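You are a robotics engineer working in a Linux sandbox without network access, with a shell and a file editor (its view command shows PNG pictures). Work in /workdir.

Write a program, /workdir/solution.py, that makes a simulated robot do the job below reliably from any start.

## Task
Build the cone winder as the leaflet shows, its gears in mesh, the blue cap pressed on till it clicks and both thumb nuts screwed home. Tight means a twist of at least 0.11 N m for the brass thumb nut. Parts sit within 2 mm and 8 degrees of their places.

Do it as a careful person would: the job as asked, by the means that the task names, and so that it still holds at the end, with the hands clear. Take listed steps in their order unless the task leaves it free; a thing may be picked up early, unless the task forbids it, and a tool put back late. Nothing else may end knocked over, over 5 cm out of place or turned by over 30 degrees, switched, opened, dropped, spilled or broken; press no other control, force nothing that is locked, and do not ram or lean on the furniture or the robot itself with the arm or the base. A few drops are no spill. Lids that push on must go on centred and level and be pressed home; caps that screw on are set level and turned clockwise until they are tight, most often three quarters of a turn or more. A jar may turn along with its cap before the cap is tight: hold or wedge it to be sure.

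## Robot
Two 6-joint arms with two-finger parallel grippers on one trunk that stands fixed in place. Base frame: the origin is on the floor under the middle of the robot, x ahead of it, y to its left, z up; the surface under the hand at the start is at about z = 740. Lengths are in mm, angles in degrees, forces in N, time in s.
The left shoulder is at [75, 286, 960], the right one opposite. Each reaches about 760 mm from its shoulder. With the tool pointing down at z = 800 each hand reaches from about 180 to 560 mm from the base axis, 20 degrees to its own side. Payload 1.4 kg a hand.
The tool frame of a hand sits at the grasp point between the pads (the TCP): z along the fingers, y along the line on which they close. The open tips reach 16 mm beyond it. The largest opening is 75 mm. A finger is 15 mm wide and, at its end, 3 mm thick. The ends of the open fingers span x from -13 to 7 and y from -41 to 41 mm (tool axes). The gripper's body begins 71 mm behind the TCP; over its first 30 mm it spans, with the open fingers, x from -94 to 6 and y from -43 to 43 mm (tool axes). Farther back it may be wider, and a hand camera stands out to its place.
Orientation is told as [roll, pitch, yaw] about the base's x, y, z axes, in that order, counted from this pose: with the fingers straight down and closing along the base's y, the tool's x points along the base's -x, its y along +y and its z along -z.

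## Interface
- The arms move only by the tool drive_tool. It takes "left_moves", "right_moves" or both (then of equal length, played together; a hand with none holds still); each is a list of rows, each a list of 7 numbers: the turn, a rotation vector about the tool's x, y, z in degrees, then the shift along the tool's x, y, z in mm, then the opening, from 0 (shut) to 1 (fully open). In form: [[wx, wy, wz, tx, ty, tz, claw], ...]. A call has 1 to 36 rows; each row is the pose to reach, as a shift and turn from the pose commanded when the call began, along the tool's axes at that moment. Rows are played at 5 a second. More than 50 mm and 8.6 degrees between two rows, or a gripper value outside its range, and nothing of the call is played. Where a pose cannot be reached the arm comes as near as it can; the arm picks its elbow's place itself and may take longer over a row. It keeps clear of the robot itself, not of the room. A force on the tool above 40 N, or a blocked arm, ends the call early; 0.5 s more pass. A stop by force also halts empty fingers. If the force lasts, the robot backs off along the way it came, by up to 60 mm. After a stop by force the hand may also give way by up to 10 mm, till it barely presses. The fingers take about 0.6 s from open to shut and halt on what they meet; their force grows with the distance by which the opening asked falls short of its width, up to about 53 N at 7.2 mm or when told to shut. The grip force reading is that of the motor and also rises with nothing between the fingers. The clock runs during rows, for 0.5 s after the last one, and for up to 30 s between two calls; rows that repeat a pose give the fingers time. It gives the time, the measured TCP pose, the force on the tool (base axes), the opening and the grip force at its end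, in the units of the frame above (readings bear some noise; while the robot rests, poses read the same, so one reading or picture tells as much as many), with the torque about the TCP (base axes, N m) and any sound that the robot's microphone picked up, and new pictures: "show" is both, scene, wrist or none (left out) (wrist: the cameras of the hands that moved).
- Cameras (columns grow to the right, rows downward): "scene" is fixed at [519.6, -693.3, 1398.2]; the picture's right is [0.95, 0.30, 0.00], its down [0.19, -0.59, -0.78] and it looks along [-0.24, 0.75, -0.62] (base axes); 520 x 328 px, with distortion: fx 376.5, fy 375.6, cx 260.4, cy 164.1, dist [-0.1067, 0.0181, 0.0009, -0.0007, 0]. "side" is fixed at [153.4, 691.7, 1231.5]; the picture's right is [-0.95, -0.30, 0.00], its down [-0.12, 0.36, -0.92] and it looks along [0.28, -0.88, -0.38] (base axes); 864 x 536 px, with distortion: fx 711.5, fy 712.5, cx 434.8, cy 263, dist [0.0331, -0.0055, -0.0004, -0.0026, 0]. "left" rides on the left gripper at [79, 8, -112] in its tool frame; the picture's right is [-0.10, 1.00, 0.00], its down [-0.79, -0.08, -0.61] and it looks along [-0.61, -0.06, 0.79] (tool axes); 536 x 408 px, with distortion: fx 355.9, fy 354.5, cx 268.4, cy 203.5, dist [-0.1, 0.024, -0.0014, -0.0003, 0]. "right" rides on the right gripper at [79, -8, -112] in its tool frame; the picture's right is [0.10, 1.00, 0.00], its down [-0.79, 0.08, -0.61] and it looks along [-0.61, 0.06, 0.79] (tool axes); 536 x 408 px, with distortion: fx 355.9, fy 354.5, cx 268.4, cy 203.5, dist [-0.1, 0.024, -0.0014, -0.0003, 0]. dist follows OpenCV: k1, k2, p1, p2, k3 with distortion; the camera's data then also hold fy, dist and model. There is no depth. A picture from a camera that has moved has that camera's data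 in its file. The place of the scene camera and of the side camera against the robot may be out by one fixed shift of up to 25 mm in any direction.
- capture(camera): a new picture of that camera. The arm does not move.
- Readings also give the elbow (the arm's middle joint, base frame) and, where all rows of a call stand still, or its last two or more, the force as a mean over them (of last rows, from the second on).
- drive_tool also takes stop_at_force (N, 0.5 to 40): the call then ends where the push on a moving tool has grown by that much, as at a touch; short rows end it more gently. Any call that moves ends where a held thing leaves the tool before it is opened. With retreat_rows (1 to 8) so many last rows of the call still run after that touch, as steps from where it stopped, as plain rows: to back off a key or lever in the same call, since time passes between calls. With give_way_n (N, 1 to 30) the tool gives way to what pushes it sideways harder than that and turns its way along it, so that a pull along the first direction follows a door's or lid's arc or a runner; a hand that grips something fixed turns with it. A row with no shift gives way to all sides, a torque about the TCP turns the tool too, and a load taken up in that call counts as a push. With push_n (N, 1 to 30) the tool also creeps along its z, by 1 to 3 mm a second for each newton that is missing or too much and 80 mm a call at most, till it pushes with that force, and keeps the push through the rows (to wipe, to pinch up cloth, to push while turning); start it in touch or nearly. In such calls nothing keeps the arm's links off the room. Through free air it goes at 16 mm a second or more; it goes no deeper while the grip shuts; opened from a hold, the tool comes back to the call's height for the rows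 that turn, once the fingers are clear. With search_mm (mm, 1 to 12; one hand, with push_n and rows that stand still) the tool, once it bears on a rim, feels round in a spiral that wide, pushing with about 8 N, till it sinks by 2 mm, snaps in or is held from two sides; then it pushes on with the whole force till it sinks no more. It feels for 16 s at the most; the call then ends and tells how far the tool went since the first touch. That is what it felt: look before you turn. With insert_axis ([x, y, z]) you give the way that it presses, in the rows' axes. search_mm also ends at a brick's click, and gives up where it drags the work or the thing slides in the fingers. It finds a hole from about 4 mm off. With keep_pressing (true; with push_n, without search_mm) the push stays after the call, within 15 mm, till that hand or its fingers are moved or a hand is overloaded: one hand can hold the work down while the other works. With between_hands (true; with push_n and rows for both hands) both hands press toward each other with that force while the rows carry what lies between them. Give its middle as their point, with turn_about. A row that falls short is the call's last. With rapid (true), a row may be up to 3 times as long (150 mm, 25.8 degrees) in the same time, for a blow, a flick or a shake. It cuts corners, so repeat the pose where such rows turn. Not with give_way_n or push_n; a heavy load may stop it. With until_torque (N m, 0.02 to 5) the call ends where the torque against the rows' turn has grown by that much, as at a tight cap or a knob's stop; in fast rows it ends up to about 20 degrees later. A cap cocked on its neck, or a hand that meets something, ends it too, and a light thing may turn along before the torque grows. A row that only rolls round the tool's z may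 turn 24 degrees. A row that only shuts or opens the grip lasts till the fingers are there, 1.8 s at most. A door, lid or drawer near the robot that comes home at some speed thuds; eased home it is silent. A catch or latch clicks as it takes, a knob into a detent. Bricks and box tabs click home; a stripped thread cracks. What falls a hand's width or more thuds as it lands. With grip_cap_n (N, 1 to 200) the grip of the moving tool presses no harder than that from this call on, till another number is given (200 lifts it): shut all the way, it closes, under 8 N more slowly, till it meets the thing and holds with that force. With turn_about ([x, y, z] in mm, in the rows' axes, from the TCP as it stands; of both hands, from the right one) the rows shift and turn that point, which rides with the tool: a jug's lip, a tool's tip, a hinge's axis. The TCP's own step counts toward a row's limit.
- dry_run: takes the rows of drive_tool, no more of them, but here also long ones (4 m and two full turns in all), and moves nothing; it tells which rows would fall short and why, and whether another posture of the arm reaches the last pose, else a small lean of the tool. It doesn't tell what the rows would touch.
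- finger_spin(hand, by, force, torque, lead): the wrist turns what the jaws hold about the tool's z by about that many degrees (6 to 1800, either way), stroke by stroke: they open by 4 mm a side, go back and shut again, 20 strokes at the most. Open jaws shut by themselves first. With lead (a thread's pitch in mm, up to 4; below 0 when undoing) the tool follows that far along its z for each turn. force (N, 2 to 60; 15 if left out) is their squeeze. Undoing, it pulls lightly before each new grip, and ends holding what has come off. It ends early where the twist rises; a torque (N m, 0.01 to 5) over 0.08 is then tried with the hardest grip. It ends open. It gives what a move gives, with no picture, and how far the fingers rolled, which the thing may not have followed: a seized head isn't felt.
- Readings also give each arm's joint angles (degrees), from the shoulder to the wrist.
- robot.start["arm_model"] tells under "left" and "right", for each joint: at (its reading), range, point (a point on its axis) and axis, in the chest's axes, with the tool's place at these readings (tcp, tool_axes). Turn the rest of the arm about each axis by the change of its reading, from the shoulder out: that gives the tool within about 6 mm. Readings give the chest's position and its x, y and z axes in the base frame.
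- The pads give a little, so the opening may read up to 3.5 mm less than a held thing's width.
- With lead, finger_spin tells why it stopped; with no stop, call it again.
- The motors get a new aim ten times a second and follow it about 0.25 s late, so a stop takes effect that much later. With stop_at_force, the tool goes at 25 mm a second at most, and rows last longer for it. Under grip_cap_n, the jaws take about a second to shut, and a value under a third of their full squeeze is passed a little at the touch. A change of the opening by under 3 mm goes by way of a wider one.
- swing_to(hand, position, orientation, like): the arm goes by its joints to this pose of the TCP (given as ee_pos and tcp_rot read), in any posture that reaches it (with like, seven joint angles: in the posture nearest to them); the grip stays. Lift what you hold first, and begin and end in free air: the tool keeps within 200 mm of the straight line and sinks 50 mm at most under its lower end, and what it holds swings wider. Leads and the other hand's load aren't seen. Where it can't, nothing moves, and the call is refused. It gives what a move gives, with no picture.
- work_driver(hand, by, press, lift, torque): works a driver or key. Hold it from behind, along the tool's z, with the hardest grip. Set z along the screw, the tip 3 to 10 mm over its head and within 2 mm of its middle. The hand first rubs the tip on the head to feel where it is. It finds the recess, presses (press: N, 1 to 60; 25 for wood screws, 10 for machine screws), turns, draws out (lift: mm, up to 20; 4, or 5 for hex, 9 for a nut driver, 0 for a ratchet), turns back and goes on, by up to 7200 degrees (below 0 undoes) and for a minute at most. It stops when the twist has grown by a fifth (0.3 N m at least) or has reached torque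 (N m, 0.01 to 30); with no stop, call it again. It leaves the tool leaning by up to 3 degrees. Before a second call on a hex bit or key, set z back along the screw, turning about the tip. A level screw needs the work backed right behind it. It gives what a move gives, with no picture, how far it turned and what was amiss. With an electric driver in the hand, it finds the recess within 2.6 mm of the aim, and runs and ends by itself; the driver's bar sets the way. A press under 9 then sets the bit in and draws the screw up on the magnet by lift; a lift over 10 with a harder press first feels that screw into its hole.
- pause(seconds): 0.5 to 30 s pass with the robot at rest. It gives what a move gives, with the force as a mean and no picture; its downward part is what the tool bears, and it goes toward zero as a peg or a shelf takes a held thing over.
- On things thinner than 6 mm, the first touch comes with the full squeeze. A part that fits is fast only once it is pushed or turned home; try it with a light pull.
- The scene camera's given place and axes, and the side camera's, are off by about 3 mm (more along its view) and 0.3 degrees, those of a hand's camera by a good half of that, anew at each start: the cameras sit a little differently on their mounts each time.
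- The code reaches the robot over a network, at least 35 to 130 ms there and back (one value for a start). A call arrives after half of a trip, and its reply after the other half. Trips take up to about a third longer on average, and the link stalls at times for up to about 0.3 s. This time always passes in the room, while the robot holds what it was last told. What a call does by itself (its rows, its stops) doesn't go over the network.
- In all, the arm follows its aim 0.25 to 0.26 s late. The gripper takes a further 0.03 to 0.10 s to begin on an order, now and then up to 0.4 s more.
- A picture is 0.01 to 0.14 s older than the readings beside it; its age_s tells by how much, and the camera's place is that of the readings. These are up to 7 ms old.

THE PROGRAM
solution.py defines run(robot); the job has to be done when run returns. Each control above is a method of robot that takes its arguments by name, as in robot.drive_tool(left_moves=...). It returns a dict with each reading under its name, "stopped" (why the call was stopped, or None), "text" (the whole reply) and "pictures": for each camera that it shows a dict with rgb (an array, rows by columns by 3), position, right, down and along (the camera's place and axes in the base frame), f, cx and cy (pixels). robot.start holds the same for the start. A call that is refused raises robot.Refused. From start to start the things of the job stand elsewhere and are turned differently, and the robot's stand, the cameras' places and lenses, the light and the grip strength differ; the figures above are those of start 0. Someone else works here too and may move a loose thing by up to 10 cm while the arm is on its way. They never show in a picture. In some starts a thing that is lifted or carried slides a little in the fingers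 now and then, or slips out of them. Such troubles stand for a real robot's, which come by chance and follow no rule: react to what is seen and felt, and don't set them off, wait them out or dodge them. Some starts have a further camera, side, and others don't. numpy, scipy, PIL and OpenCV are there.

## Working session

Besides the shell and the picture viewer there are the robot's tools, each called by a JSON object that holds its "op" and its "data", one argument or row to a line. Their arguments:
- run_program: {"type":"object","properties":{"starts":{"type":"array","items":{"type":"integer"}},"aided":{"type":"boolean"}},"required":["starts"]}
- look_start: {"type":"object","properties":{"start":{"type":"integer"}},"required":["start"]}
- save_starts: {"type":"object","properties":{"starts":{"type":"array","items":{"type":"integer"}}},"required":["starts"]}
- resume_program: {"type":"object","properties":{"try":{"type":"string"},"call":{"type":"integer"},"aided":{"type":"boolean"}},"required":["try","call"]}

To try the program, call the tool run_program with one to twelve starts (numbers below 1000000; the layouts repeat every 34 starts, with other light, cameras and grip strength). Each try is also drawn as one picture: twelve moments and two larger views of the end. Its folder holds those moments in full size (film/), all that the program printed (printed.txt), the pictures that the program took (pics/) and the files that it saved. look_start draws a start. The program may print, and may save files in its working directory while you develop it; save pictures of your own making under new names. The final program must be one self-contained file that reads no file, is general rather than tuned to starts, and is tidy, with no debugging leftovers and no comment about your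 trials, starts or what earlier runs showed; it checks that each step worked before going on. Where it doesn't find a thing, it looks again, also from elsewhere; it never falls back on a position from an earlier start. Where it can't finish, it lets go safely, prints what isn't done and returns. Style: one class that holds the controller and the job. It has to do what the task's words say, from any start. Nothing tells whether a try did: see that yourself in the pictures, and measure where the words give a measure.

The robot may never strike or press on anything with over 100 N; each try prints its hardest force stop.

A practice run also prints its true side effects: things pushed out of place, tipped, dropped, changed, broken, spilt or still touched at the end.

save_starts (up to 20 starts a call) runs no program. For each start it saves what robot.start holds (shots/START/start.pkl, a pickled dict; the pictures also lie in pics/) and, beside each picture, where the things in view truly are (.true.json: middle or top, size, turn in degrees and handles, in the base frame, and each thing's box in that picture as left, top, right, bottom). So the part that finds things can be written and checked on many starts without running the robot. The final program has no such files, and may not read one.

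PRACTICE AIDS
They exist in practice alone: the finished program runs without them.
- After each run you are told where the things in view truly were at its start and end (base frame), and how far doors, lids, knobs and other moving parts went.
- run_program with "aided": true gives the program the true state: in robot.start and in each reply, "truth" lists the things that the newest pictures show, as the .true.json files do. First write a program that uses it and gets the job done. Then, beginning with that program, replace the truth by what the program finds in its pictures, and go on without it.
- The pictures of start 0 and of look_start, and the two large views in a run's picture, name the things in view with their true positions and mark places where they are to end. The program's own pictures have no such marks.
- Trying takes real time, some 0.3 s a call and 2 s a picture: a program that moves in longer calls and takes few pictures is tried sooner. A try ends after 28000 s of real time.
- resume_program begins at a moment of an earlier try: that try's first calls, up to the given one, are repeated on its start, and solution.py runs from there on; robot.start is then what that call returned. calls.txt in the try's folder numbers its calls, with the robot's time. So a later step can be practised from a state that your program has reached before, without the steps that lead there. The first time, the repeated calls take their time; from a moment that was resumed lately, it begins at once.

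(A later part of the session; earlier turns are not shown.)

```bash
cd /workdir/dev; sed -n 262,560p src/e_job.py
```

```text
        return min(plans, key=lambda plan: plan.cost)

    # ------------------------------------------------------------ seeing

    def calibrate_camera(self, arm, picture):
        """Find where the camera sits on the hand, from the outline of the open fingers."""
        view, outline = make_view(picture, arm.given_mount), finger_outline(arm.gap)
        spread = spread_of(1.7, 1.7, 1.7, 0.17, 0.17, 0.17)
        best = max((fit(view, outline, np.eye(4), spread, (5, 3, 2), start=frame(step))
                    for step in box_corners(*[(-2.5, 0, 2.5)] * 3)), key=lambda result: result.support)
        arm.mount = inverse(best.pose) @ arm.given_mount
        return best.support > 0.6

    def blockers(self, but=None):
        return [planes for model, pose in self.standing(but) if model is not BASE.model or but is not BASE
                for planes in placed(model.hulls, pose)]

    def aim_view(self, view):
        """Set a view's camera where the arm's present calibration puts it."""
        view.tool = true_tool(view.arm, view.joints, view.sides)
        self.shift_view(view, view.tool)

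    @staticmethod
    def shift_view(view, tool):
        view.tool, view.eye, view.blockers = tool, tool @ view.arm.mount, placed(hand_hulls(view.gap), tool)

    def look(self, arm, touching=False):
        """Take a picture. If it shows the base, correct the camera's pose and, in free air, the arm's errors."""
        picture = self.robot.capture(camera=arm.side)["pictures"][arm.side]
        arm.joints = solve(arm, camera_pose(picture) @ inverse(arm.given_mount), arm.joints)
        view = make_view(picture, None)
        view.arm, view.joints, view.sides, view.gap, view.on_base = arm, arm.joints, arm.sides, arm.gap, False
        kept = np.exp(-np.abs(arm.joints - arm.last_look).max() / 30)
        fade = np.r_[np.ones(27), np.full(6, kept)]
        arm.errors, arm.last_look = arm.errors * fade, arm.joints
        arm.spread = arm.spread * np.outer(fade, fade) + spread_of(*np.zeros(27), *LOCAL_SPREAD) * (1 - kept ** 2)
        self.aim_view(view)
        start = None
        if not arm.calibrated:
            found = search_base(view)
            if found is None or found.support < 0.55 or found.count < 50:
                return view
            if self.base is None:
                self.base = self.level_base(view, found.pose)
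            start = found.pose
        self.sight_base(view, start, touching)
        return view

    @staticmethod
    def level_base(view, seen):
        """Where the base stands, given that it lies level on the table and that the camera errs mostly at the wrist."""
        wrist = carry(view.tool, [-44, 0, -200])
        return upright([*(wrist + seen[:3, :3].T @ (seen[:3, 3] - wrist))[:2], TABLE])

    def sight_base(self, view, start, touching):
        arm = view.arm
        trials = arm.errors + np.vstack([np.zeros(33), np.eye(33) * 0.01])
        tools = true_tool(arm, view.joints, view.sides, trials)
        slope = offset(self.base, tools[0] @ inverse(tools[1:]) @ self.base).T / 0.01
        loose = spread_of(3, 3, 3, 0.6, 0.6, 0.6) if touching else spread_of(0.2, 0.2, 0.2, 0.04, 0.04, 0.04)
        spread = slope @ arm.spread @ slope.T + loose
        blockers = self.blockers(BASE)
        if arm.held:
            blockers += placed(arm.held.part.kind.model.hulls, view.tool @ arm.held.pose)
        reaches = (3, 2) if start is not None else (8, 5, 3, 2)
        result = fit(view, BASE.model, self.base, spread, reaches, blockers, start)
        if result.support < 0.55 and result.share > 0.15 and start is None:
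            steps = [np.r_[step, 0, 0, 0] for step in box_corners((-4, 0, 4), (-4, 0, 4), [0])]
            rough = max((fit(view, BASE.model, self.base, 4 * spread, (6, 4, 2.5, 2), blockers, nudge(self.base, step))
                         for step in steps), key=lambda result: result.count)
            result = fit(view, BASE.model, self.base, spread, (2, 2), blockers, rough.pose)
        view.base_fit = result
        if result.support < 0.5 or result.count < 15:
            return
        if not touching:
            gain = arm.spread @ slope.T @ np.linalg.inv(spread)
            arm.errors = arm.errors + gain @ offset(self.base, result.pose)
            arm.spread = arm.spread - gain @ (spread - result.spread) @ gain.T
            arm.calibrated = True
        view.on_base = True
        self.shift_view(view, self.base @ inverse(result.pose) @ view.tool)

    def viewpoint(self, arm, point, height, tilt=0.0):
        """A pose that has a point in the clear part of the hand's picture, from as near to a height and tilt as it can.

        Returns its cost and the pose.
        """
        bearing = np.degrees(np.arctan2(*(np.asarray(point[:2]) - arm.points[0, :2])[::-1]))
        poses, costs = [], []
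        for lean in np.arange(tilt, 41, 5):
            pose = hand_pose((0, 0, 0), np.clip(bearing, -35, 35), lean)
            eye, ray = (pose @ arm.mount)[:3, 3], pose[:3, :3] @ turn([0, -22, 0])[:, 2]
            for change in (-40, -20, 0, 20, 40, 60):
                poses.append(frame(point - ray * (height + change) / -ray[2] - eye) @ pose)
                costs.append(0.06 * (lean - tilt) + abs(change) / 30)
        poses = np.array(poses)
        costs = costs + strain(arm, poses) + 10 * np.maximum(14 - self.clearance(poses, 0), 0)
        return costs.min(), poses[np.argmin(costs)]

    def overlook(self, point, height, tilt=0.0):
        """Look down at a point with the hand that does so best."""
        options = [(*self.viewpoint(arm, np.array(point), height, tilt), arm) for arm in self.arms]
        _, pose, arm = min(options, key=lambda option: option[0] + option[2].parked)
        self.travel(arm, pose, 0)
        return self.look(arm)

    def vantage(self, arm, tool, point, gap):
        """The nearest pose, farther back or higher than the given one, that has a point well in the hand's picture."""
        back = turn([0, 0, heading_of(tool)])[:, 0] * -1
        steps = np.array([back * far + (0, 0, up) for far in range(0, 150, 10) for up in (0, 20, 40, 60)])
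        poses = np.array([frame(step) @ tool for step in steps])
        seen = inverse(poses @ arm.mount) @ [*point, 1]
        aside = np.degrees(np.arctan2(-seen[:, 1], seen[:, 2]))
        cost = (np.linalg.norm(steps, axis=1) + 30 * np.maximum(aside - 22, 0) + 10 * strain(arm, poses)
                + 100 * np.maximum(7 - self.clearance(poses, gap, arm.held), 0))
        return poses[np.argmin(cost)]

    def survey(self, parts):
        """Look over the table with both hands till the parts were seen from two places. Returns whether they were."""
        spots = [(0, 480, -90, 0), (1, 480, 0, 0), (1, 340, 110, -10), (0, 350, -210, -10), (0, 500, -250, 0),
                 (0, 320, -40, -10), (1, 520, 140, 0), (1, 330, -20, -10), (0, 560, -100, 0), (1, 560, 20, 0)]
        views, sightings = [], []
        for part in parts:
            part.pose = None
        for index, x, y, tilt in spots:
            arm = self.arms[index]
            self.travel(arm, self.viewpoint(arm, np.array([x, y, TABLE]), 320, tilt)[1], 0)
            views.append(self.look(arm))
            while views and all(arm.calibrated for arm in self.arms):
                view = views.pop()
                if not view.on_base:
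                    self.aim_view(view)
                kinds = {part.kind.name: part.kind for part in parts if part.pose is None}.values()
                sightings += search_table(view, kinds, self.blockers())
                self.identify(parts, sightings, 0.75)
            if all(part.pose is not None for part in parts):
                return True
        if not all(arm.calibrated for arm in self.arms):
            raise Trouble("the base wasn't found")
        self.identify(parts, sightings, 0.4)
        return False

    def identify(self, parts, sightings, needed):
        """Give each part the free place that its sightings speak for most, if their scores add up to enough.

        From afar the brass gear's hub looks like a nut, so the nuts wait for that gear.
        """
        for part in parts:
            hub_unplaced = part.kind is NUT and self.part(BRASS_GEAR).pose is None
            if part.pose is not None or (hub_unplaced and needed > 0.5):
                continue
            found = [Record(pose=result.pose, score=result.score * self.credit(part, result.pose[:2, 3]))
                     for result in sightings if result.kind is part.kind]
            groups = [[other for other in found if np.linalg.norm(offset(one.pose, other.pose)[:2]) < 10]
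                      for one in found]
            best = max(groups, key=lambda group: sum(result.score - 0.1 for result in group), default=[])
            if sum(result.score for result in best) > needed:
                pose = max(best, key=lambda result: result.score).pose
                part.pose = upright([*pose[:2, 3], TABLE], yaw_of(pose))

    def credit(self, part, place):
        """How much a sighting of a part counts.

        Nothing where another thing stands; little where the part was sought in vain, or on the leaflet's pictures.
        """
        def within(model, pose):
            return distance_over(model, carry(inverse(pose), [[*place, TABLE - 50]]))[0] < 4

        if any(within(model, pose) for model, pose in self.standing()):
            return 0.0
        in_vain = part.last_place is not None and np.linalg.norm(place - part.last_place) < 15
        return 0.45 if in_vain or within(SURROUNDINGS, self.base) else 1.0

    def locate(self, view, part, needed=0.3):
        """Find a loose part at or near its last place. Returns its pose, or None."""
        kind, blockers, stands = part.kind, self.blockers(part), lean_of(part.pose) < UPRIGHT
        on_table = stands and part.pose[2, 3] < TABLE + 8
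        found = search_part(view, kind, part.pose[:2, 3], (25, 25), blockers) if on_table else []
        priors = [part.pose] + [upright([*result.pose[:2, 3], TABLE], yaw_of(result.pose))
                                for result in found[:1] if result.score > 0.3]
        unsure, lean = 1 if view.on_base else 3, 0.3 if stands else 2
        spread = spread_of(4, 4, unsure, lean, lean, 4) + depth_spread(view, part.pose, unsure)
        best = best_fit(view, kind.model, priors, spread, (5, 3, 2, 2), blockers)
        if best.support < 0.45:
            steps = box_corners((-5, 0, 5), (-5, 0, 5), (-unsure, unsure))
            priors = [best.pose, *(frame(step) @ part.pose for step in steps)]
            best = best_fit(view, kind.model, priors, spread, (6, 4, 2.5, 2), blockers)
        self.note("located", kind.name, best.support, offset(part.pose, best.pose), self.true_of(kind))
        if best.support < needed:
            return None
        return best.pose @ upright(yaw=square_turn(kind, [(view, best.pose)], blockers) if kind is LARGE_GEAR else 0)

    def see_neighbours(self, view, part):
        """Correct the places of the loose parts that a view shows near a part. Returns the largest correction."""
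        moved = 0.0
        for other in self.parts:
            if other is part or other.seated or other.pose is None:
                continue
            near = np.linalg.norm(offset(part.pose, other.pose)[:2]) < 130
            if near and sight(view, other.kind.model, other.pose, self.blockers(other)).share > 0.6:
                pose = self.locate(view, other, 0.45)
                if pose is not None:
                    moved, other.pose = max(moved, np.linalg.norm(offset(other.pose, pose)[:2])), pose
        return moved

    def see_held(self, view, thorough=False):
        """Measure how the held part sits in the fingers, between which it may slide and swing.

        Returns how far it has moved there, or None if it isn't made out.
        """
        held, blockers = view.arm.held, self.blockers()
        prior, pad, model = view.tool @ held.pose, carry(view.tool, PAD), held.part.kind.model
        heading = heading_of(view.tool)
        spread = spread_about(prior, pad, spread_of(0.8, 0.5, 0.8, 0.6, 2, 2), heading)
        result = fit(view, model, prior, spread, (6, 4, 2.5, 2), blockers)
        self.note("held", view.arm.gap, result.support, result.count, offset(prior, result.pose), self.true_of(held.part.kind))
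        if thorough or result.support < 0.85 * held.support:
            twist = 120 / model.solids[0].count if model.solids[0].kind == "teeth" else 7
            twisted = [turned(prior, pad, yaw) for yaw in ((-twist, 0, twist) if held.part.kind.period else (0,))]
            axes, overhang = turn([0, 0, heading]), held.part.kind.height - held.grip.at[2]
            slides = (-3, 0, 3, 6, 10, 14, *(np.arange(18, overhang - 8, 4) if result.support < 0.3 else ()))
            priors = [frame(pad + axes @ [ahead, 0, -down], turn(axes[:, 1] * swing)) @ frame(-pad) @ pose
                      for pose, ahead, down, swing in product(twisted, (-3, 3), slides, (-10, 0, 10))]
            spread = spread_about(prior, pad, spread_of(3, 0.7, 3, 1.5, 6, 6), heading)
            near, taken = result, view.tool @ held.taken
            fits = [near, *(fit(view, model, pose, spread, (6, 4, 2.5, 2), blockers) for pose in priors)]
            result = best_of(fits, lambda one: (5 * (one is not near) + angle_between(taken, one.pose)) / 100)
            self.note("  wider", result.support, result.count, offset(prior, result.pose))
        if result.support < 0.3:
            return None
        held.pose, held.support = inverse(view.tool) @ result.pose, result.support
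        return np.linalg.norm(carry(result.pose @ inverse(prior), pad) - pad)

    def see_seated(self, view, part, seat):
        """Look whether a part is on its shaft, and whether it is down on its seat.

        The cap and the cone plate need a clearer sighting, as what lies under them looks somewhat like them.
        """
        kind = part.kind
        lifts = np.r_[np.arange(-seat.sinks, 15, 3.5), TABLE + seat.top - seat.pose[2, 3]]
        yaws = kind.yaws if len(kind.yaws) < 15 else (0,)
        droops = (0, 4, 8) if kind is CRANK else (0,)
        start = upright(seat.pose[:3, 3], yaw_of(seat.pose if part.pose is None else part.pose))
        priors = [raised(start, lift + droop / 5) @ frame(axes=turn([0, -droop, yaw]))
                  for yaw in yaws for lift in lifts for droop in droops]
        lean = 2 if kind is CRANK else 0.5
        best = best_fit(view, kind.model, priors, spread_of(0.8, 0.8, 1.5, lean, lean, 3), blockers=self.blockers(part))
        self.note("seated", kind.name, best.support, best.count, offset(seat.pose, best.pose), self.true_of(kind))
        there = best.support > (0.42 if kind is CAP or kind is CONE_PLATE else 0.28) and best.count > 15
        height = (best.pose - start)[2, 3]
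        part.seated = there and -4 - seat.sinks < height < 4 and (self.clicked or kind is not CAP)
        height = np.clip(height, -seat.sinks, 0) if part.seated else height
        part.pose = upright(start[:3, 3] + [0, 0, height], yaw_of(best.pose)) if there else None

    def see_square(self, seat):
        """Turn a seat as its gear's square is turned. The teeth tell the fine turn, the square's edges the rest."""
        gear, sightings = self.part(seat.gear), []
        kind, blockers = gear.kind, self.blockers(gear)
        for tilt in (15, 30):
            view = self.peer(gear, tilt)
            starts = [gear.pose] if sightings else [gear.pose @ upright(yaw=yaw) for yaw in kind.yaws]
            best = best_fit(view, kind.model, starts, spread_of(0.7, 0.7, 1, 0.3, 0.3, 3), blockers=blockers)
            if best.support > 0.35:
                sightings.append((view, best.pose))
                gear.pose = upright(gear.pose[:3, 3], yaw_of(best.pose))
        if not sightings:
            raise Trouble(f"the {kind.name} isn't made out on its shaft")
        gear.pose = gear.pose @ upright(yaw=square_turn(kind, sightings, blockers))
        seat.pose = upright(seat.pose[:3, 3], seat.yaw + wrap(yaw_of(gear.pose) - seat.yaw, 90))
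        self.note("square", best.support, yaw_of(seat.pose), self.true_of(kind))

    def peer(self, part, tilt):
        """Look closely at a part between open fingers, from as near to a tilt as there is room for."""
        point, options = carry(part.pose, [0, 0, part.kind.height]), []
        ways = np.array(list(product(range(-60, 61, 20), TILTS, range(25, 100, 18), (10, 30, 50))))
        tools = np.array([hand_pose(point + [0, 0, up], yaw, lean) @ frame((back, 0, 0))
                          for yaw, lean, up, back in ways])
        common = np.abs(ways - [0, tilt, 25, 10]) @ [0.01, 0.1, 0.05, 0.02] + crowding(self.clearance(tools, 50) - 5)
        for arm in self.arms:
            unseen = hidden((tools @ arm.mount)[:, :3, 3], point - [12, 0, 0], self.blockers(part), 5)
            cost = common + strain(arm, tools) + 10 * unseen
            options.append((cost.min() + arm.parked, arm, tools[np.argmin(cost)]))
        _, arm, tool = min(options, key=lambda option: option[0])
        self.travel(arm, tool, 50)
        return self.look(arm)

    def find(self, part, seat):
        """Look for a part that isn't where it was: on its shaft, round its last place, and all over the table."""
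        place = self.base[:2, 3] if part.last_place is None else part.last_place
        for height, tilt in ((200, 0), (150, 25)):
            if part.pose is None and part.handled:
                self.see_seated(self.overlook(seat.pose[:3, 3], height, tilt), part, seat)
        if part.pose is None and part.handled:
            self.search_round(part, place)
        for parts in ([part], [other for other in self.parts if not other.seated]):
            if part.pose is None and not self.survey(parts) and part.pose is not None:
                self.examine(part)
        if part.pose is None:
            self.search_round(part, place + (25, 25))
```

```bash
cd /workdir/dev; sed -n 560,842p src/e_job.py
```

```text
            self.search_round(part, place + (25, 25))
        if part.pose is None:
            raise Trouble(f"the {part.kind.name} wasn't found", 6)
        if np.linalg.norm(part.pose[:2, 3] - place) > 15:
            part.tried = []

    def search_round(self, part, place):
        """Look round a place for a part that may have fallen, and examine what seems to be it."""
        examined = []
        for step in ((0, 0), (-110, 0), (110, 0), (-50, 170), (-50, -170), (-210, 0), (70, 170), (70, -170)):
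            middle = np.clip(place + step, *np.transpose(BENCH))
            view = self.overlook([*middle, TABLE], 250)
            grounds = [(middle, (130, 150), TABLE), (self.base[:2, 3], (60, 105), TABLE + PLATE)]
            sightings = search_fallen(view, part.kind, grounds, known_scene(view, self.standing()))
            self.note("sightings", [(s.pose[:3, 3].round().tolist(), round(lean_of(s.pose)), round(s.score, 2)) for s in sightings[:3]], self.true_of(part.kind))
            for sighting in [sighting for sighting in sightings if sighting.score > 0.36][:6]:
                core = carry(sighting.pose, part.kind.fall.core)
                if all(np.linalg.norm(core - other) > 25 for other in examined):
                    examined.append(core)
                    part.pose = sighting.pose
                    self.examine(part)
                    if part.pose is not None:
                        return

    def examine(self, part):
        """Look closely, from above and at a slant, how a part rests near its supposed place, if it is there at all."""
        kind, core = part.kind, carry(part.pose, part.kind.fall.core)
        view = self.overlook(core, 170)
        grounds = [(core[:2], (35, 35), level) for level in (TABLE, TABLE + PLATE)]
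        guesses = [guess for guess in search_fallen(view, kind, grounds, known_scene(view, self.standing(part)))
                   if guess.score > 0.28][:15]
        if guesses:
            part.pose = guesses[0].pose
            view = self.overlook(carry(part.pose, kind.fall.core), 130, 25)
            scene = known_scene(view, self.standing(part))
        part.pose, most = None, 0
        for guess in guesses:
            spread = guess.spread + spread_of(2, 2, 1.5, 3, 3, 3)
            check = judge(view, kind, fit(view, kind.model, guess.pose, spread, (8, 5, 3, 2), scene.hulls), scene)
            stands = lean_of(check.pose) < UPRIGHT
            evidence = (guess.evidence + check.evidence) * (1.15 if stands else 1)
            if guess.score + check.score > 0.72 and evidence > most:
                part.pose = upright([*check.pose[:2, 3], guess.level], yaw_of(check.pose)) if stands else check.pose
                most = evidence
                self.note("  guess", check.pose[:3, 3], lean_of(guess.pose), lean_of(check.pose), guess.score, check.score, evidence)
        self.note("examined", len(guesses), part.pose is not None, self.true_of(kind))

    # ------------------------------------------------------------ taking a part

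    def opening_at(self, tool, part, grip):
        """The opening that leaves the fingers the most room, both to a part between them and to the things around."""
        return max((min(grip.width + spare, WIDEST) for spare in (14, 18, 22)),
                   key=lambda gap: min((gap - grip.width) / 2, self.clearance(tool[None], gap, but=part, floor=0)[0]))

    def reach_for(self, part, seat):
        """Bring an open hand over a loose part, in a way that suits its seat. Returns the plan."""
        kind = part.kind
        for _ in range(4):
            plan = self.plan(part, seat)
            self.note("plan", kind.name, plan.arm.side, plan.tilt, plan.first, plan.last, plan.cost)
            self.note("  righting", plan.grip.at[2], plan.grip.below, lean_of(part.pose)) if not plan.mounts else None
            if plan.cost > 100:
                part.last_place, part.pose = part.pose[:2, 3], None
                raise Trouble(f"no hand can take the {kind.name} to its place", 4)
            part.tried.append(plan)
            target = grip_pose(plan.grip, part.pose, plan.first, plan.tilt)
            over = raised(target, rise_over(kind, plan.grip, part.pose) + 25)
            opening = self.opening_at(target, part, plan.grip)
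            self.travel(plan.arm, self.vantage(plan.arm, over, part.pose[:3, 3], opening), opening)
            view = self.look(plan.arm)
            before, part.last_place, part.pose = part.pose, part.pose[:2, 3], self.locate(view, part)
            if part.pose is None:
                break
            twist = wrap(yaw_of(part.pose) - yaw_of(before), seat.period) if seat.period and plan.mounts else 0.0
            moved = max(np.linalg.norm(offset(before, part.pose)[:2]), self.see_neighbours(view, part))
            if abs(twist) < 11 and moved < 8 and lean_of(inverse(before) @ part.pose) < 5:
                plan.first += twist if plan.grip.yaws else 0.0
                return plan
            part.tried.pop()
        raise Trouble(f"the {kind.name} isn't where it was")

    @staticmethod
    def hold(arm, part, grip, pose, support=0.5):
        """Count a part as held, at a pose in the tool's frame."""
        arm.held = Record(part=part, grip=grip, pose=pose, taken=pose, support=support, sag=arm.sag)

    def pick(self, part, seat):
        """Take a loose part and lift it a little. Returns the plan."""
        plan, kind = self.reach_for(part, seat), part.kind
        arm, target = plan.arm, grip_pose(plan.grip, part.pose, plan.first, plan.tilt)
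        over = raised(target, rise_over(kind, plan.grip, part.pose) + 8)
        self.travel(arm, over)
        self.settle(arm, over, 2.5)
        part.handled = True
        self.glide(arm, raised(target, 2), step=8)
        self.glide(arm, target)
        self.settle(arm, target, 1.5)
        view = self.look(arm)
        priors = [frame((*step, 0)) @ part.pose for step in ((0, 0), *(2.5 * circle(4)))]
        spread = spread_of(2, 2, 0.7, 0.2, 0.2, 2) + depth_spread(view, part.pose, 1.5)
        found = best_fit(view, kind.model, priors, spread, (6, 4, 2.5, 2), self.blockers(part))
        self.note("at grip", found.support, offset(view.tool, grip_pose(plan.grip, found.pose, plan.first, plan.tilt)))
        if found.support < 0.25:
            raise Trouble(f"the {kind.name} isn't between the fingers")
        part.pose = found.pose
        self.grasp(arm, 0)
        self.hold(arm, part, plan.grip, squeezed(inverse(view.tool) @ part.pose, plan.grip), found.support)
        self.settle(arm, raised(true_tool(arm), 20), 4)
        slid = self.see_held(self.look(arm))
        if slid is None or slid > 4:
            raise Trouble(f"the {kind.name} slid in the fingers")
        return plan

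    # ------------------------------------------------------------ setting a part

    @staticmethod
    def load(arm):
        """The pose of the part that an arm holds."""
        return true_tool(arm) @ arm.held.pose

    @staticmethod
    def tool_at(arm, pose, height=None):
        """The tool's pose that holds its part at a pose, or over it at a height above the table."""
        return raised(pose, 0 if height is None else TABLE + height - pose[2, 3]) @ inverse(arm.held.pose)

    def bring(self, plan, seat):
        """Carry the held part over its seat. Returns the pose there that suits the hand best."""
        arm, goal = plan.arm, seat.pose
        twist = wrap(plan.last - heading_of(self.tool_at(arm, goal)))
        goal = goal @ upright(yaw=twist - wrap(twist, seat.period) if seat.period else twist)
        over = self.tool_at(arm, goal, seat.top + 14)
        vantage = self.vantage(arm, over, [goal[0, 3] + 25, goal[1, 3], TABLE + PLATE], arm.gap)
        if np.linalg.norm(offset(over, vantage)[:3]) > 35:
            self.travel(arm, vantage)
            self.see_held(self.look(arm))
        self.travel(arm, self.tool_at(arm, goal, seat.top + 14))
        if self.see_held(self.look(arm)) is None and self.see_held(self.look(arm)) is None:
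            raise Trouble(f"the {arm.held.part.kind.name} can't be made out in the fingers")
        return goal

    def lower(self, arm, goal, height, step=6.0, **options):
        """Move the held part along the upright through a pose to a height. Returns the height that it reached."""
        start = self.load(arm)[2, 3] - TABLE
        levels = np.linspace(start, height, int(abs(height - start) / step) + 2)
        levels = (*levels[1:-1], (levels[-2] + 2 * height) / 3, height)
        self.trace(arm, [self.tool_at(arm, goal, level) for level in levels], touching=True, **options)
        self.note("  lowered to", height, offset(raised(goal, TABLE + height - goal[2, 3]), self.load(arm)), self.reply[arm.side + "_force"], arm.gap)
        return self.load(arm)[2, 3] - TABLE

    def push(self, arm, goal, height, step=6.0):
        """Lower the held part to a height, aiming deeper while friction holds it up. Returns the height reached."""
        for deeper in (1, 7, 14):
            reached = self.lower(arm, goal, height - deeper, step)
            if reached < height + 1.5:
                break
        return reached

    def wiggle(self, arm, goal, height, twist):
        """Press the held part toward a height, circling round a pose and twisting to and fro."""
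        poses = [frame((*(2.5 * step), 0)) @ goal @ upright(yaw=twist * step[1]) for step in circle(12 if twist else 8)]
        self.trace(arm, [self.tool_at(arm, pose, height) for pose in (*poses, goal)], touching=True)

    def work_down(self, arm, goal, height):
        """Push a part with a square hole down to a height, and wiggle it where it jams."""
        for _ in range(3):
            if self.push(arm, goal, height) < height + 5:
                return
            self.wiggle(arm, goal, height - 5, 6)
        raise Trouble(f"the {arm.held.part.kind.name} jams above its seat")

    def find_hole(self, arm, goal, top, catch=2.2, depth=7.0, twists=(0,)):
        """Feel for a tip with the held part's hole. After each miss, slide across where the tip is then most likely.

        Returns the goal with the twist at which the part went on.
        """
        spots = table_grid((0, 0), (6, 6), 0.5) * [1, 1, 0]
        near = np.exp(-np.square(spots[:, None] - spots).sum(2) / (catch ** 2 + 2))
        odds = np.outer([0.25 if twist else 1 for twist in twists], (1 + np.square(spots).sum(1) / 8) ** -2.5)
        outward = turn([0, 0, heading_of(true_tool(arm))])[:, 0]
        skid = np.clip((tilt_of(true_tool(arm)) - 15) / 4, 0, 7)
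        for attempt in range(10 + 2 * len(twists)):
            row, column = np.unravel_index(np.argmax(odds @ near), odds.shape)
            drag, twisted = (7 - skid) * (attempt > 0), goal @ upright(yaw=twists[row])
            aimed = frame(spots[column] - outward * (0.2 * skid + 0.35 * drag)) @ twisted
            self.settle(arm, self.tool_at(arm, aimed, top + 4), 1.5)
            self.trace(arm, [self.tool_at(arm, aimed, top + height) for height in (1, -1.5, -2.5)], touching=True)
            first = offset(goal, self.load(arm))[:2]
            self.trace(arm, [self.tool_at(arm, frame(outward * drag * share) @ aimed, top - reach)
                             for share, reach in zip(np.linspace(0, 1, 6), (5, 7, 8, 9, 9, 9))], touching=True)
            last, sunk = offset(goal, self.load(arm))[:2], TABLE + top - self.load(arm)[2, 3]
            self.note("  hole", attempt, twists[row], first, last, sunk)
            if 1 < sunk < depth / 2:
                self.wiggle(arm, frame((*last, 0)) @ twisted, top - 12, 1.5 * max(twists))
                last, sunk = offset(goal, self.load(arm))[:2], TABLE + top - self.load(arm)[2, 3]
                self.note("  rubbed", last, sunk)
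            if sunk > depth / 2 and np.linalg.norm(last) < 6:
                return twisted
            if sunk < -8:
                break
            way = np.linspace(first, last, 8)
            odds[row] *= 1 - 0.85 * np.exp(-np.square(np.square(spots[:, None, :2] - way).sum(2).min(1) / catch ** 2))
            self.lower(arm, aimed, top + 8)
            if attempt % 2:
                self.see_held(self.look(arm), thorough=attempt % 4 == 3)
        raise Trouble(f"the {arm.held.part.kind.name} didn't find its place")

    def let_go(self, arm, pose, spare=9):
        """Open the fingers round a part that is to rest at a pose, and rise clear of it."""
        held, part = arm.held, arm.held.part
        arm.held, arm.sag, part.pose, part.last_place = None, held.sag, pose, pose[:2, 3]
        self.grasp(arm, min(held.grip.width + spare, WIDEST))
        self.glide(arm, raised(true_tool(arm), rise_over(part.kind, held.grip, pose) + 12))

    def set_down(self, arm):
        """Put the held part on a free spot of the table nearby, as upright as the hand can tilt it."""
        held, part, now = arm.held, arm.held.part, self.load(arm)
        kind, options = part.kind, []
        spots = np.r_[[[*now[:2, 3], TABLE]], table_grid(self.base[:2, 3] - (75, 15), (135, 225), 30)]
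        bearings = np.degrees(np.arctan2(*(spots[:, :2] - arm.points[0, :2]).T[::-1]))
        headings = np.r_[np.full(len(spots), heading_of(true_tool(arm))), bearings, bearings - 60, bearings + 60]
        needed = tilt_of(inverse(held.pose))
        margins = np.array([-9, -5, 0, 4, 8, 14, 25])
        for tilt in np.unique(np.clip(needed, TILT_RANGE[0] + margins, TILT_RANGE[1] - margins)):
            axes = (hand_pose((0, 0, 0), 0, tilt) @ held.pose)[:3, :3]
            resting, left = frame((0, 0, -lowest_point(kind.model, axes)), axes), abs(needed - tilt)
            goals = np.array([upright(spot, heading) @ resting for spot, heading in zip([*spots] * 4, headings)])
            tools = goals @ inverse(held.pose)
            cost = (np.linalg.norm(goals[:, :2, 3] - now[:2, 3], axis=1) / 40 + np.abs(headings - headings[0]) / 60
                    + toppling(kind, left) + strain(arm, tools) + strain(arm, frame((0, 0, 40)) @ tools) / 2
                    + crowding(self.clearance(frame((0, 0, 10)) @ tools, arm.gap + 20, held, floor=5) - 10))
            if left > kind.fall.tips_at:
                again = np.array([hand_pose(tool[:3, 3], heading, TILT_RANGE[int(needed < 0)])
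                                  for tool, heading in zip(frame((0, 0, 15)) @ tools, headings)])
                cost += np.minimum(strain(arm, again) + crowding(self.clearance(again, WIDEST, floor=0) - 10), 30)
            options.append((cost.min(), goals[np.argmin(cost)]))
        cost, goal = min(options, key=lambda option: option[0])
        self.note("set down", goal[:3, 3], needed, lean_of(goal), heading_of(self.tool_at(arm, goal)), cost)
        if np.abs(offset(raised(goal, now[2, 3] - goal[2, 3]), now)).max() > 3 or now[2, 3] > goal[2, 3] + 30:
            self.travel(arm, self.tool_at(arm, raised(goal, 25)))
            self.see_held(self.look(arm))
            axes = (self.load(arm) if lean_of(goal) > UPRIGHT else goal)[:3, :3]
            goal = frame((*goal[:2, 3], TABLE - lowest_point(kind.model, axes)), axes)
        self.lower(arm, goal, goal[2, 3] - TABLE - 5)
        self.let_go(arm, goal, 20)
        if lean_of(goal) > UPRIGHT / 2:
            self.examine(part)

    def seat(self, shaft, height, yaw=0.0, period=0, drop=0.0, sinks=0.0, gear=None):
        """A place on a shaft, or on the square of a gear there.

        period is the turn after which a part fits again, drop how far above its place it may be let go,
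        and sinks how far it is screwed down from there.
        """
        pose = self.base @ upright((*shaft.at, height), yaw)
        return Record(pose=pose, yaw=yaw_of(pose), period=period, top=shaft.top, drop=drop, sinks=sinks, gear=gear)

    def part(self, kind):
        return next(part for part in self.parts if part.kind is kind)

    def free_hands(self):
        """After a mishap, set down what is held and rise clear of the work."""
        for arm in self.arms:
            if arm.held:
                self.set_down(arm)
            elif not arm.parked:
                self.grasp(arm, min(max(arm.opening, arm.gap + 9, 25), WIDEST))
                self.glide(arm, self.reachable_over(arm, true_tool(arm), true_tool(arm)[2, 3] + 40))
                if "robot's body" in self.reply["text"]:
                    self.glide(arm, frame((60, 0, 15)) @ true_tool(arm))

    def persist(self, action, tries):
        """Do something, and begin again with free hands after a mishap."""
        used = 0
        while True:
            try:
                if used:
                    self.free_hands()
                return action()
            except Trouble as trouble:
                self.note("TROUBLE", trouble)
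                used += trouble.tries
                if used >= tries:
                    raise
```

```bash
cd /workdir/dev; cat src/b_pictures.py
```

```text
# ---------------------------------------------------------------- pictures

def make_view(picture, eye, blockers=()):
    """A picture with its camera's pose, and the hulls that stand in front of the scene."""
    lens = [float(v) for v in (picture["f"], picture["fy"], picture["cx"], picture["cy"], *picture["dist"][:4])]
    smooth = cv2.GaussianBlur(picture["rgb"].astype(np.float32), (0, 0), 0.7)
    return Record(smooth=smooth, lens=lens, eye=eye, blockers=list(blockers), tones=None, ridges=None)


def project(view, points):
    """Pixels of points; those that lie behind the camera or far outside the picture come out negative."""
    local = (points - view.eye[:3, 3].astype(points.dtype)) @ view.eye[:3, :3].astype(points.dtype)
    depth = np.maximum(local[..., 2], 1e-3)
    x, y = np.clip(local[..., 0] / depth, -2, 2), np.clip(local[..., 1] / depth, -2, 2)
    fx, fy, cx, cy, k1, k2, p1, p2 = view.lens
    square = x * x + y * y
    gain = 1 + square * (k1 + k2 * square)
    u = fx * (x * gain + 2 * p1 * x * y + p2 * (square + 2 * x * x)) + cx
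    v = fy * (y * gain + 2 * p2 * x * y + p1 * (square + 2 * y * y)) + cy
    return np.where((square < 2)[..., None], np.stack([u, v], -1), -1000)


def in_picture(view, pixels, margin=3):
    height, width = view.smooth.shape[:2]
    u, v = pixels[..., 0], pixels[..., 1]
    return (u > margin) & (u < width - 1 - margin) & (v > margin) & (v < height - 1 - margin)


def visible(view, points, blockers=()):
    shown = in_picture(view, project(view, points))
    shown[shown] = ~hidden(points[shown], view.eye[:3, 3], [*view.blockers, *blockers])
    return shown


def sample(image, pixels, method=cv2.INTER_LINEAR):
    """The image's values at rows of pixels; zero outside the picture."""
    pixels = np.ascontiguousarray(pixels, np.float32)
    return np.concatenate([cv2.remap(image, pixels[k:k + 30000], None, method) for k in range(0, len(pixels), 30000)])


def sight(view, model, pose, blockers=(), apart=4.0):
    """The visible edge samples of a shape at a pose, with their pixels and outward normals in the picture."""
    eye = view.eye[:3, 3]
    rows = edges(model, carry(inverse(pose), eye), apart * np.linalg.norm(eye - pose[:3, 3]) / view.lens[0])
    points = carry(pose, rows[:, :3])
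    pixels = project(view, points)
    along = (project(view, points + 0.05 * rows[:, 3:6] @ pose[:3, :3].T) - pixels) / 0.05
    out = project(view, points + 0.1 * rows[:, 6:9] @ pose[:3, :3].T) - pixels
    length = np.linalg.norm(along, axis=1)
    normals = along[:, ::-1] * [1, -1] / np.maximum(length, 1e-9)[:, None]
    normals *= np.where((normals * out).sum(1) < 0, -1, 1)[:, None]
    keep = in_picture(view, pixels) & ~hidden(points, eye, view.blockers, 0.8) & ~hidden(points, eye, blockers, -0.3)
    return Record(local=rows[keep, :3], sign=rows[keep, 9], pixels=pixels[keep], normals=normals[keep],
                  weight=(np.minimum(length / apart, 1) * rows[:, 10])[keep], share=keep.sum() / max(len(keep), 1))


def find_edges(view, seen, reach):
    """For each edge sample, the offset along its normal and the merit of the best edge within reach."""
    steps = np.arange(-reach - 1.5, reach + 1.6, 0.5)
    across = seen.pixels[:, None] + seen.normals[:, None] * steps[:, None]
    along = (seen.normals[:, ::-1] * [1, -1])[:, None]
    corner = np.array(view.smooth.shape[1::-1]) - 3
    profile = sum(sample(view.smooth, np.clip(across + k * along, 1, corner), cv2.INTER_CUBIC) for k in (-1, 0, 1)) / 3
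    change = profile[:, 4:] - profile[:, :-4]
    level = (profile[:, 4:] + profile[:, :-4]).mean(2) / 2
    strength = np.linalg.norm(change, axis=2) * (change[..., 0] * seen.sign[:, None] <= 0)
    before, middle, after = strength[:, :-2], strength[:, 1:-1], strength[:, 2:]
    shift = steps[3:-3] + 0.25 * (before - after) / np.minimum(before - 2 * middle + after, -1e-6)
    contrast = middle / (level[:, 1:-1] + 30)
    merit = contrast ** 2 / (contrast ** 2 + 0.12 ** 2) * ((middle >= before) & (middle > after))
    best = np.argmax(np.sqrt(contrast) * merit * np.exp(-np.square(steps[3:-3] / reach)), axis=1)
    rows = np.arange(len(best))
    return np.clip(shift[rows, best], -reach, reach), merit[rows, best]


def fit(view, model, prior, spread, reaches=(6, 4, 2.5, 2), blockers=(), start=None):
    """Fit a shape's pose to the edges of a picture, given a prior pose with its 6 x 6 covariance.

    support is the share of the visible outline that lies on edges, count the number of such samples.
    """
    prior_weight = np.linalg.inv(spread)
    pose = prior if start is None else start
    result = Record(pose=pose, spread=spread, support=0.0, count=0.0, share=0.0)
    for reach in reaches:
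        seen = sight(view, model, pose, blockers)
        if len(seen.local) < 6:
            break
        shift, merit = find_edges(view, seen, reach)
        target = seen.pixels + seen.normals * shift[:, None]
        arms = seen.local @ pose[:3, :3].T
        moved = project(view, (pose[:3, 3] + arms)[:, None] + 0.05 * np.eye(3)) - seen.pixels[:, None]
        slope = (moved * seen.normals[:, None]).sum(2) / 0.05
        slope = np.c_[slope, np.radians(np.cross(arms, slope))]
        for scale in (reach / 2, reach / 3, reach / 4, reach / 4):
            miss = ((target - project(view, carry(pose, seen.local))) * seen.normals).sum(1)
            trust = merit * seen.weight / (1 + (miss / scale) ** 2) ** 2 / max(0.7, scale) ** 2
            weight = slope.T @ (slope * trust[:, None]) + prior_weight
            pose = nudge(pose, np.linalg.solve(weight, slope.T @ (trust * miss) + prior_weight @ offset(pose, prior)))
        count = (merit * seen.weight * np.exp(-np.square(miss))).sum()
        result = Record(pose=pose, spread=np.linalg.inv(weight), support=count / seen.weight.sum(), count=count,
                        share=seen.share)
    return result


def depth_spread(view, pose, sigma):
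    """The covariance of a pose that is unsure only in its distance from the camera."""
    ray = np.r_[pose[:3, 3] - view.eye[:3, 3], 0, 0, 0]
    return np.outer(ray, ray) * sigma ** 2 / (ray @ ray)


def best_of(fits, doubt=lambda result: 0.0):
    """The best of several fits. One that hides most of the shape counts for less."""
    most = max(result.count for result in fits) + 1e-6
    return max(fits, key=lambda result: result.support * min(1, 0.25 + result.count / most) - doubt(result))


def best_fit(view, model, priors, spread, reaches=(4, 2.5, 2), blockers=()):
    return best_of([fit(view, model, prior, spread, reaches, blockers) for prior in priors])


def square_turn(gear, sightings, blockers):
    """The turn by whole teeth that brings a gear's square onto the edges in sightings (view, gear's pose)."""
    rim, _, square = gear.model.solids[:3]
    spread = spread_of(0.5, 0.5, 0.5, 0.1, 0.1, 0.3)
    return max(wrap(np.arange(0, gear.period, 360 / rim.count), 180), key=lambda yaw: sum(
        fit(view, shape(square), pose @ upright(yaw=yaw), spread, (2, 2), blockers).count for view, pose in sightings))


def ridges(view):
    """Per pixel, the direction of an edge as a vector of doubled angle, of a length up to 1 for a clear edge."""
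    if view.ridges is None:
        across, down = (cv2.Sobel(view.smooth, cv2.CV_32F, *order) / 4 / (view.smooth.mean(2, keepdims=True) + 30)
                        for order in ((1, 0), (0, 1)))
        xx, xy, yy = (across * across).sum(2), (across * down).sum(2), (down * down).sum(2)
        field = np.dstack([xx - yy, 2 * xy]) / (xx + yy + 0.15 ** 2)[..., None]
        view.ridges = cv2.GaussianBlur(field.astype(np.float32), (0, 0), 0.7)
    return view.ridges


def match(view, model, pose, shifts, blockers=()):
    """How well a shape's outline lies on edges, for the pose moved by each of the shifts."""
    seen = sight(view, model, pose, blockers, apart=5.0)
    if len(seen.local) < 6:
        return np.zeros(len(shifts))
    some = slice(None, None, len(seen.local) // 120 + 1)
    (x, y), weight = seen.normals[some].T, seen.weight[some]
    points = carry(pose, seen.local[some]).astype(np.float32) + shifts[:, None].astype(np.float32)
    field = sample(ridges(view), project(view, points))
    return (field[..., 0] @ (weight * (x * x - y * y)) + field[..., 1] @ (weight * 2 * x * y)) / max(weight.sum(), 1)


def tones(view):
    """Per pixel, the brightness and two colour ratios as logarithms, counted from those of the table."""
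    if view.tones is None:
        mix = np.array([[1 / 3, 1, 0], [1 / 3, -1, 1], [1 / 3, 0, -1]], np.float32)
        image = np.log(view.smooth + 10) @ mix
        points = table_grid(*middle_and_half(BENCH), 8)
        points = points[visible(view, points)]
        values = sample(image, project(view, points)[:, None])[:, 0] if len(points) > 50 else image.reshape(-1, 3)
        warm = values[:, 1] + values[:, 2] > np.percentile(values[:, 1] + values[:, 2], 30)
        view.tones = image - np.median(values[warm], axis=0)
    return view.tones


def table_grid(middle, half, step):
    x, y = np.meshgrid(*[np.arange(-reach, reach + 1e-6, step) + at for at, reach in zip(middle, half)])
    return np.c_[x.ravel(), y.ravel(), np.full(x.size, TABLE)]


def tone_at(view, kind, places):
    """The colour that a part's top would show at each of the places."""
    radius, height = kind.patch
    points = (places[:, None] + np.c_[radius * circle(7), np.full(7, height)]).astype(np.float32)
    return np.median(sample(tones(view), project(view, points)), axis=1)


def tone_miss(view, kind, places):
    return np.square((tone_at(view, kind, places) - kind.tone[0]) / kind.tone[1]).sum(1)


def candidates(view, kind, middle, half, stances, count, blockers=()):
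    """Poses in a rectangle of the table where colour and outline suggest a part, with colour misses and scores."""
    step = kind.grain * np.clip(np.linalg.norm(view.eye[:3, 3] - [*middle, TABLE]) / view.lens[0], 0.5, 1.0)
    places = table_grid(middle, half, step)
    places = places[visible(view, places + [0, 0, kind.patch[1]])]
    if not len(places):
        return []
    misses = tone_miss(view, kind, places)
    likely = np.argsort(misses)[:min(int((misses < 25).sum()), 150000 // len(stances))]
    likely = likely[~hidden(places[likely] + [0, 0, kind.patch[1]], view.eye[:3, 3], blockers)]
    places, misses = places[likely], misses[likely]
    scores = np.zeros((len(places), len(stances)))
    cells = np.unique(places[:, :2] // 70, axis=0, return_inverse=True)[1].ravel()
    for cell in np.unique(cells):
        inside = cells == cell
        centre = places[inside].mean(0)
        for column, stance in enumerate(stances):
            scores[inside, column] = match(view, kind.model, frame(centre) @ stance, places[inside] - centre)
    best = scores.max(1, initial=-1) - 0.005 * misses
    found = []
    while len(found) < count and best.max(initial=0) > 0:
        index = np.argmax(best)
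        found.append((frame(places[index]) @ stances[np.argmax(scores[index])], misses[index], best[index]))
        best[np.linalg.norm(places - places[index], axis=1) < 12] = -1
    return found


def search_part(view, kind, middle, half, blockers=(), count=3):
    """Fits of a part that stands on the table within a rectangle, the best first."""
    stances = [upright(yaw=yaw) for yaw in kind.yaws]
    found = []
    for pose, miss, _ in candidates(view, kind, middle, half, stances, count):
        slack = np.linalg.norm(view.eye[:3, 3] - pose[:3, 3]) / 300
        result = fit(view, kind.model, pose, spread_of(6, 6, 3 * slack, slack, slack, 8), (4, 3, 2, 2), blockers)
        result.kind, result.score = kind, result.support * min(1, 0.3 + result.share) - 0.008 * miss
        found.append(result)
    return sorted(found, key=lambda result: -result.score)


def search_table(view, kinds, blockers):
    """Sightings of parts anywhere on the table. Of two at one place, the one that explains more edges stays."""
    found = [result for kind in kinds for result in search_part(view, kind, *middle_and_half(BENCH), blockers, 4)]
    return [one for one in found if one.score > one.kind.least and not any(
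        np.linalg.norm(offset(one.pose, other.pose)[:2]) < 18
        and other.count * other.support ** 2 > one.count * one.support ** 2 for other in found)]


def resting_ways(kind):
    """The turns in which a fallen part may rest, in groups that have its core at one height."""
    size = np.linalg.norm(kind.model.corners - kind.fall.core, axis=1).max()
    spins = kind.yaws[::len(kind.yaws) // 12 + 1] if kind.model.solids[0].kind == "teeth" or kind is CRANK else (0,)
    ways = [(0, 0, kind.yaws)] + [(lean, spin, np.linspace(0, 360, int(size * lean / 80) + 6, endpoint=False))
                                  for lean in (20, 40, 60) if lean < 1.3 * kind.fall.tips_at for spin in spins[:12]]
    for lean, spins in kind.fall.lies.items():
        around = kind.yaws if lean == 180 else np.linspace(0, 360, int(1.5 * size) + 6, endpoint=False)
        ways += [(lean, spin, around) for spin in spins]
    return [[turn([0, 0, yaw]) @ turn([0, lean, 0]) @ turn([0, 0, spin]) for yaw in around]
            for lean, spin, around in ways]


def loose_tone(kind):
    return kind.tone[0], kind.tone[1] * [1.6, 1.3, 1.3]


def tone_share(view, kind, pose, blockers):
    """The share of a part's visible body that has the part's colour."""
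    solids = [solid.corners for solid in kind.model.solids if solid.corners is not None and solid.trust]
    points = carry(pose, np.vstack([corners.mean(0) + (corners - corners.mean(0)) * 0.7 for corners in solids]))
    points = points[visible(view, points, blockers)]
    if len(points) < 5:
        return 0.0
    mean, spread = loose_tone(kind)
    colours = sample(tones(view), project(view, points)[:, None])[:, 0]
    return np.exp(-np.square((colours - mean) / spread).sum(1) / 10).mean()


def known_scene(view, things):
    """The hulls of known things (shapes with their poses), and the edges that they show in a view."""
    hulls = [placed(model.hulls, pose) for model, pose in things]
    seen = [sight(view, model, pose, sum(hulls[:k] + hulls[k + 1:], []), apart=2.0)
            for k, (model, pose) in enumerate(things)]
    return Record(hulls=sum(hulls, []), pixels=np.vstack([one.pixels for one in seen]),
                  normals=np.vstack([one.normals for one in seen]))


def judge(view, kind, result, scene):
    """Score a fit by its colour and by those of its edges that no known thing explains."""
    seen = sight(view, kind.model, result.pose, scene.hulls)
    explained = ((np.linalg.norm(seen.pixels[:, None] - scene.pixels, axis=2) < 2)
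                 & (np.abs(seen.normals @ scene.normals.T) > 0.9)).any(1)
    support = result.support * (1 - seen.weight @ explained / max(seen.weight.sum(), 1))
    colour = np.clip((tone_share(view, kind, result.pose, scene.hulls) - 0.3) / 0.45, 0, 1)
    result.score = support * min(1, 0.3 + result.share) * colour
    result.evidence = seen.weight.sum() * (support * colour - 0.25)
    return result


def fit_fallen(view, kind, pose, level, scene):
    """Fit a part that rests with its lowest point near a level, and may lean more or less than in the given pose."""
    for reaches in ((6, 4), (3, 2, 2)):
        ray = carry(pose, kind.fall.core) - view.eye[:3, 3]
        lift = level - pose[2, 3] - lowest_point(kind.model, pose[:3, :3])
        pose = frame(ray * lift / min(ray[2], -0.5 * np.linalg.norm(ray))) @ pose
        spread = spread_about(pose, carry(pose, kind.fall.core), spread_of(6, 6, 1.5, 7, 7, 7))
        result = fit(view, kind.model, pose, spread + depth_spread(view, pose, 2), reaches, scene.hulls)
        pose = result.pose
    result.level = level
    return judge(view, kind, result, scene)


def search_fallen(view, kind, grounds, scene, count=40):
    """Fits of a part that may rest in any way on rectangles (middle, half, level), the best first."""
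    found = []
    for ways in resting_ways(kind):
        height = kind.fall.core @ ways[0][2] - lowest_point(kind.model, ways[0])
        for middle, half, level in grounds:
            lift = level - TABLE + height
            body = Record(model=kind.model, patch=(kind.fall.radius, lift), tone=loose_tone(kind), grain=2.0)
            stances = [frame((0, 0, lift), axes) @ frame(-kind.fall.core) for axes in ways]
            found += [(score, pose, level)
                      for pose, _, score in candidates(view, body, middle, half, stances, 4, scene.hulls)]
    found.sort(key=lambda candidate: -candidate[0])
    return sorted((fit_fallen(view, kind, pose, level, scene) for _, pose, level in found[:count]),
                  key=lambda result: -result.evidence)


def search_base(view):
    """The best fit of the base anywhere on the table, for a camera that may be several degrees off."""
    stances = [upright((0, 0, lift), yaw) for yaw in (-6, -3, 0, 3, 6) for lift in (-24, -12, 0, 12, 24)]
    fits = [fit(view, BASE.model, pose, spread_of(20, 20, 20, 4, 4, 4), (12, 8, 6, 4, 3, 2))
            for pose, _, _ in candidates(view, BASE, *middle_and_half(BENCH), stances, 6)]
    return max(fits, key=lambda result: result.support * result.count, default=None)


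def middle_and_half(bounds):
    return np.mean(bounds, axis=1), np.ptp(bounds, axis=1) / 2
```

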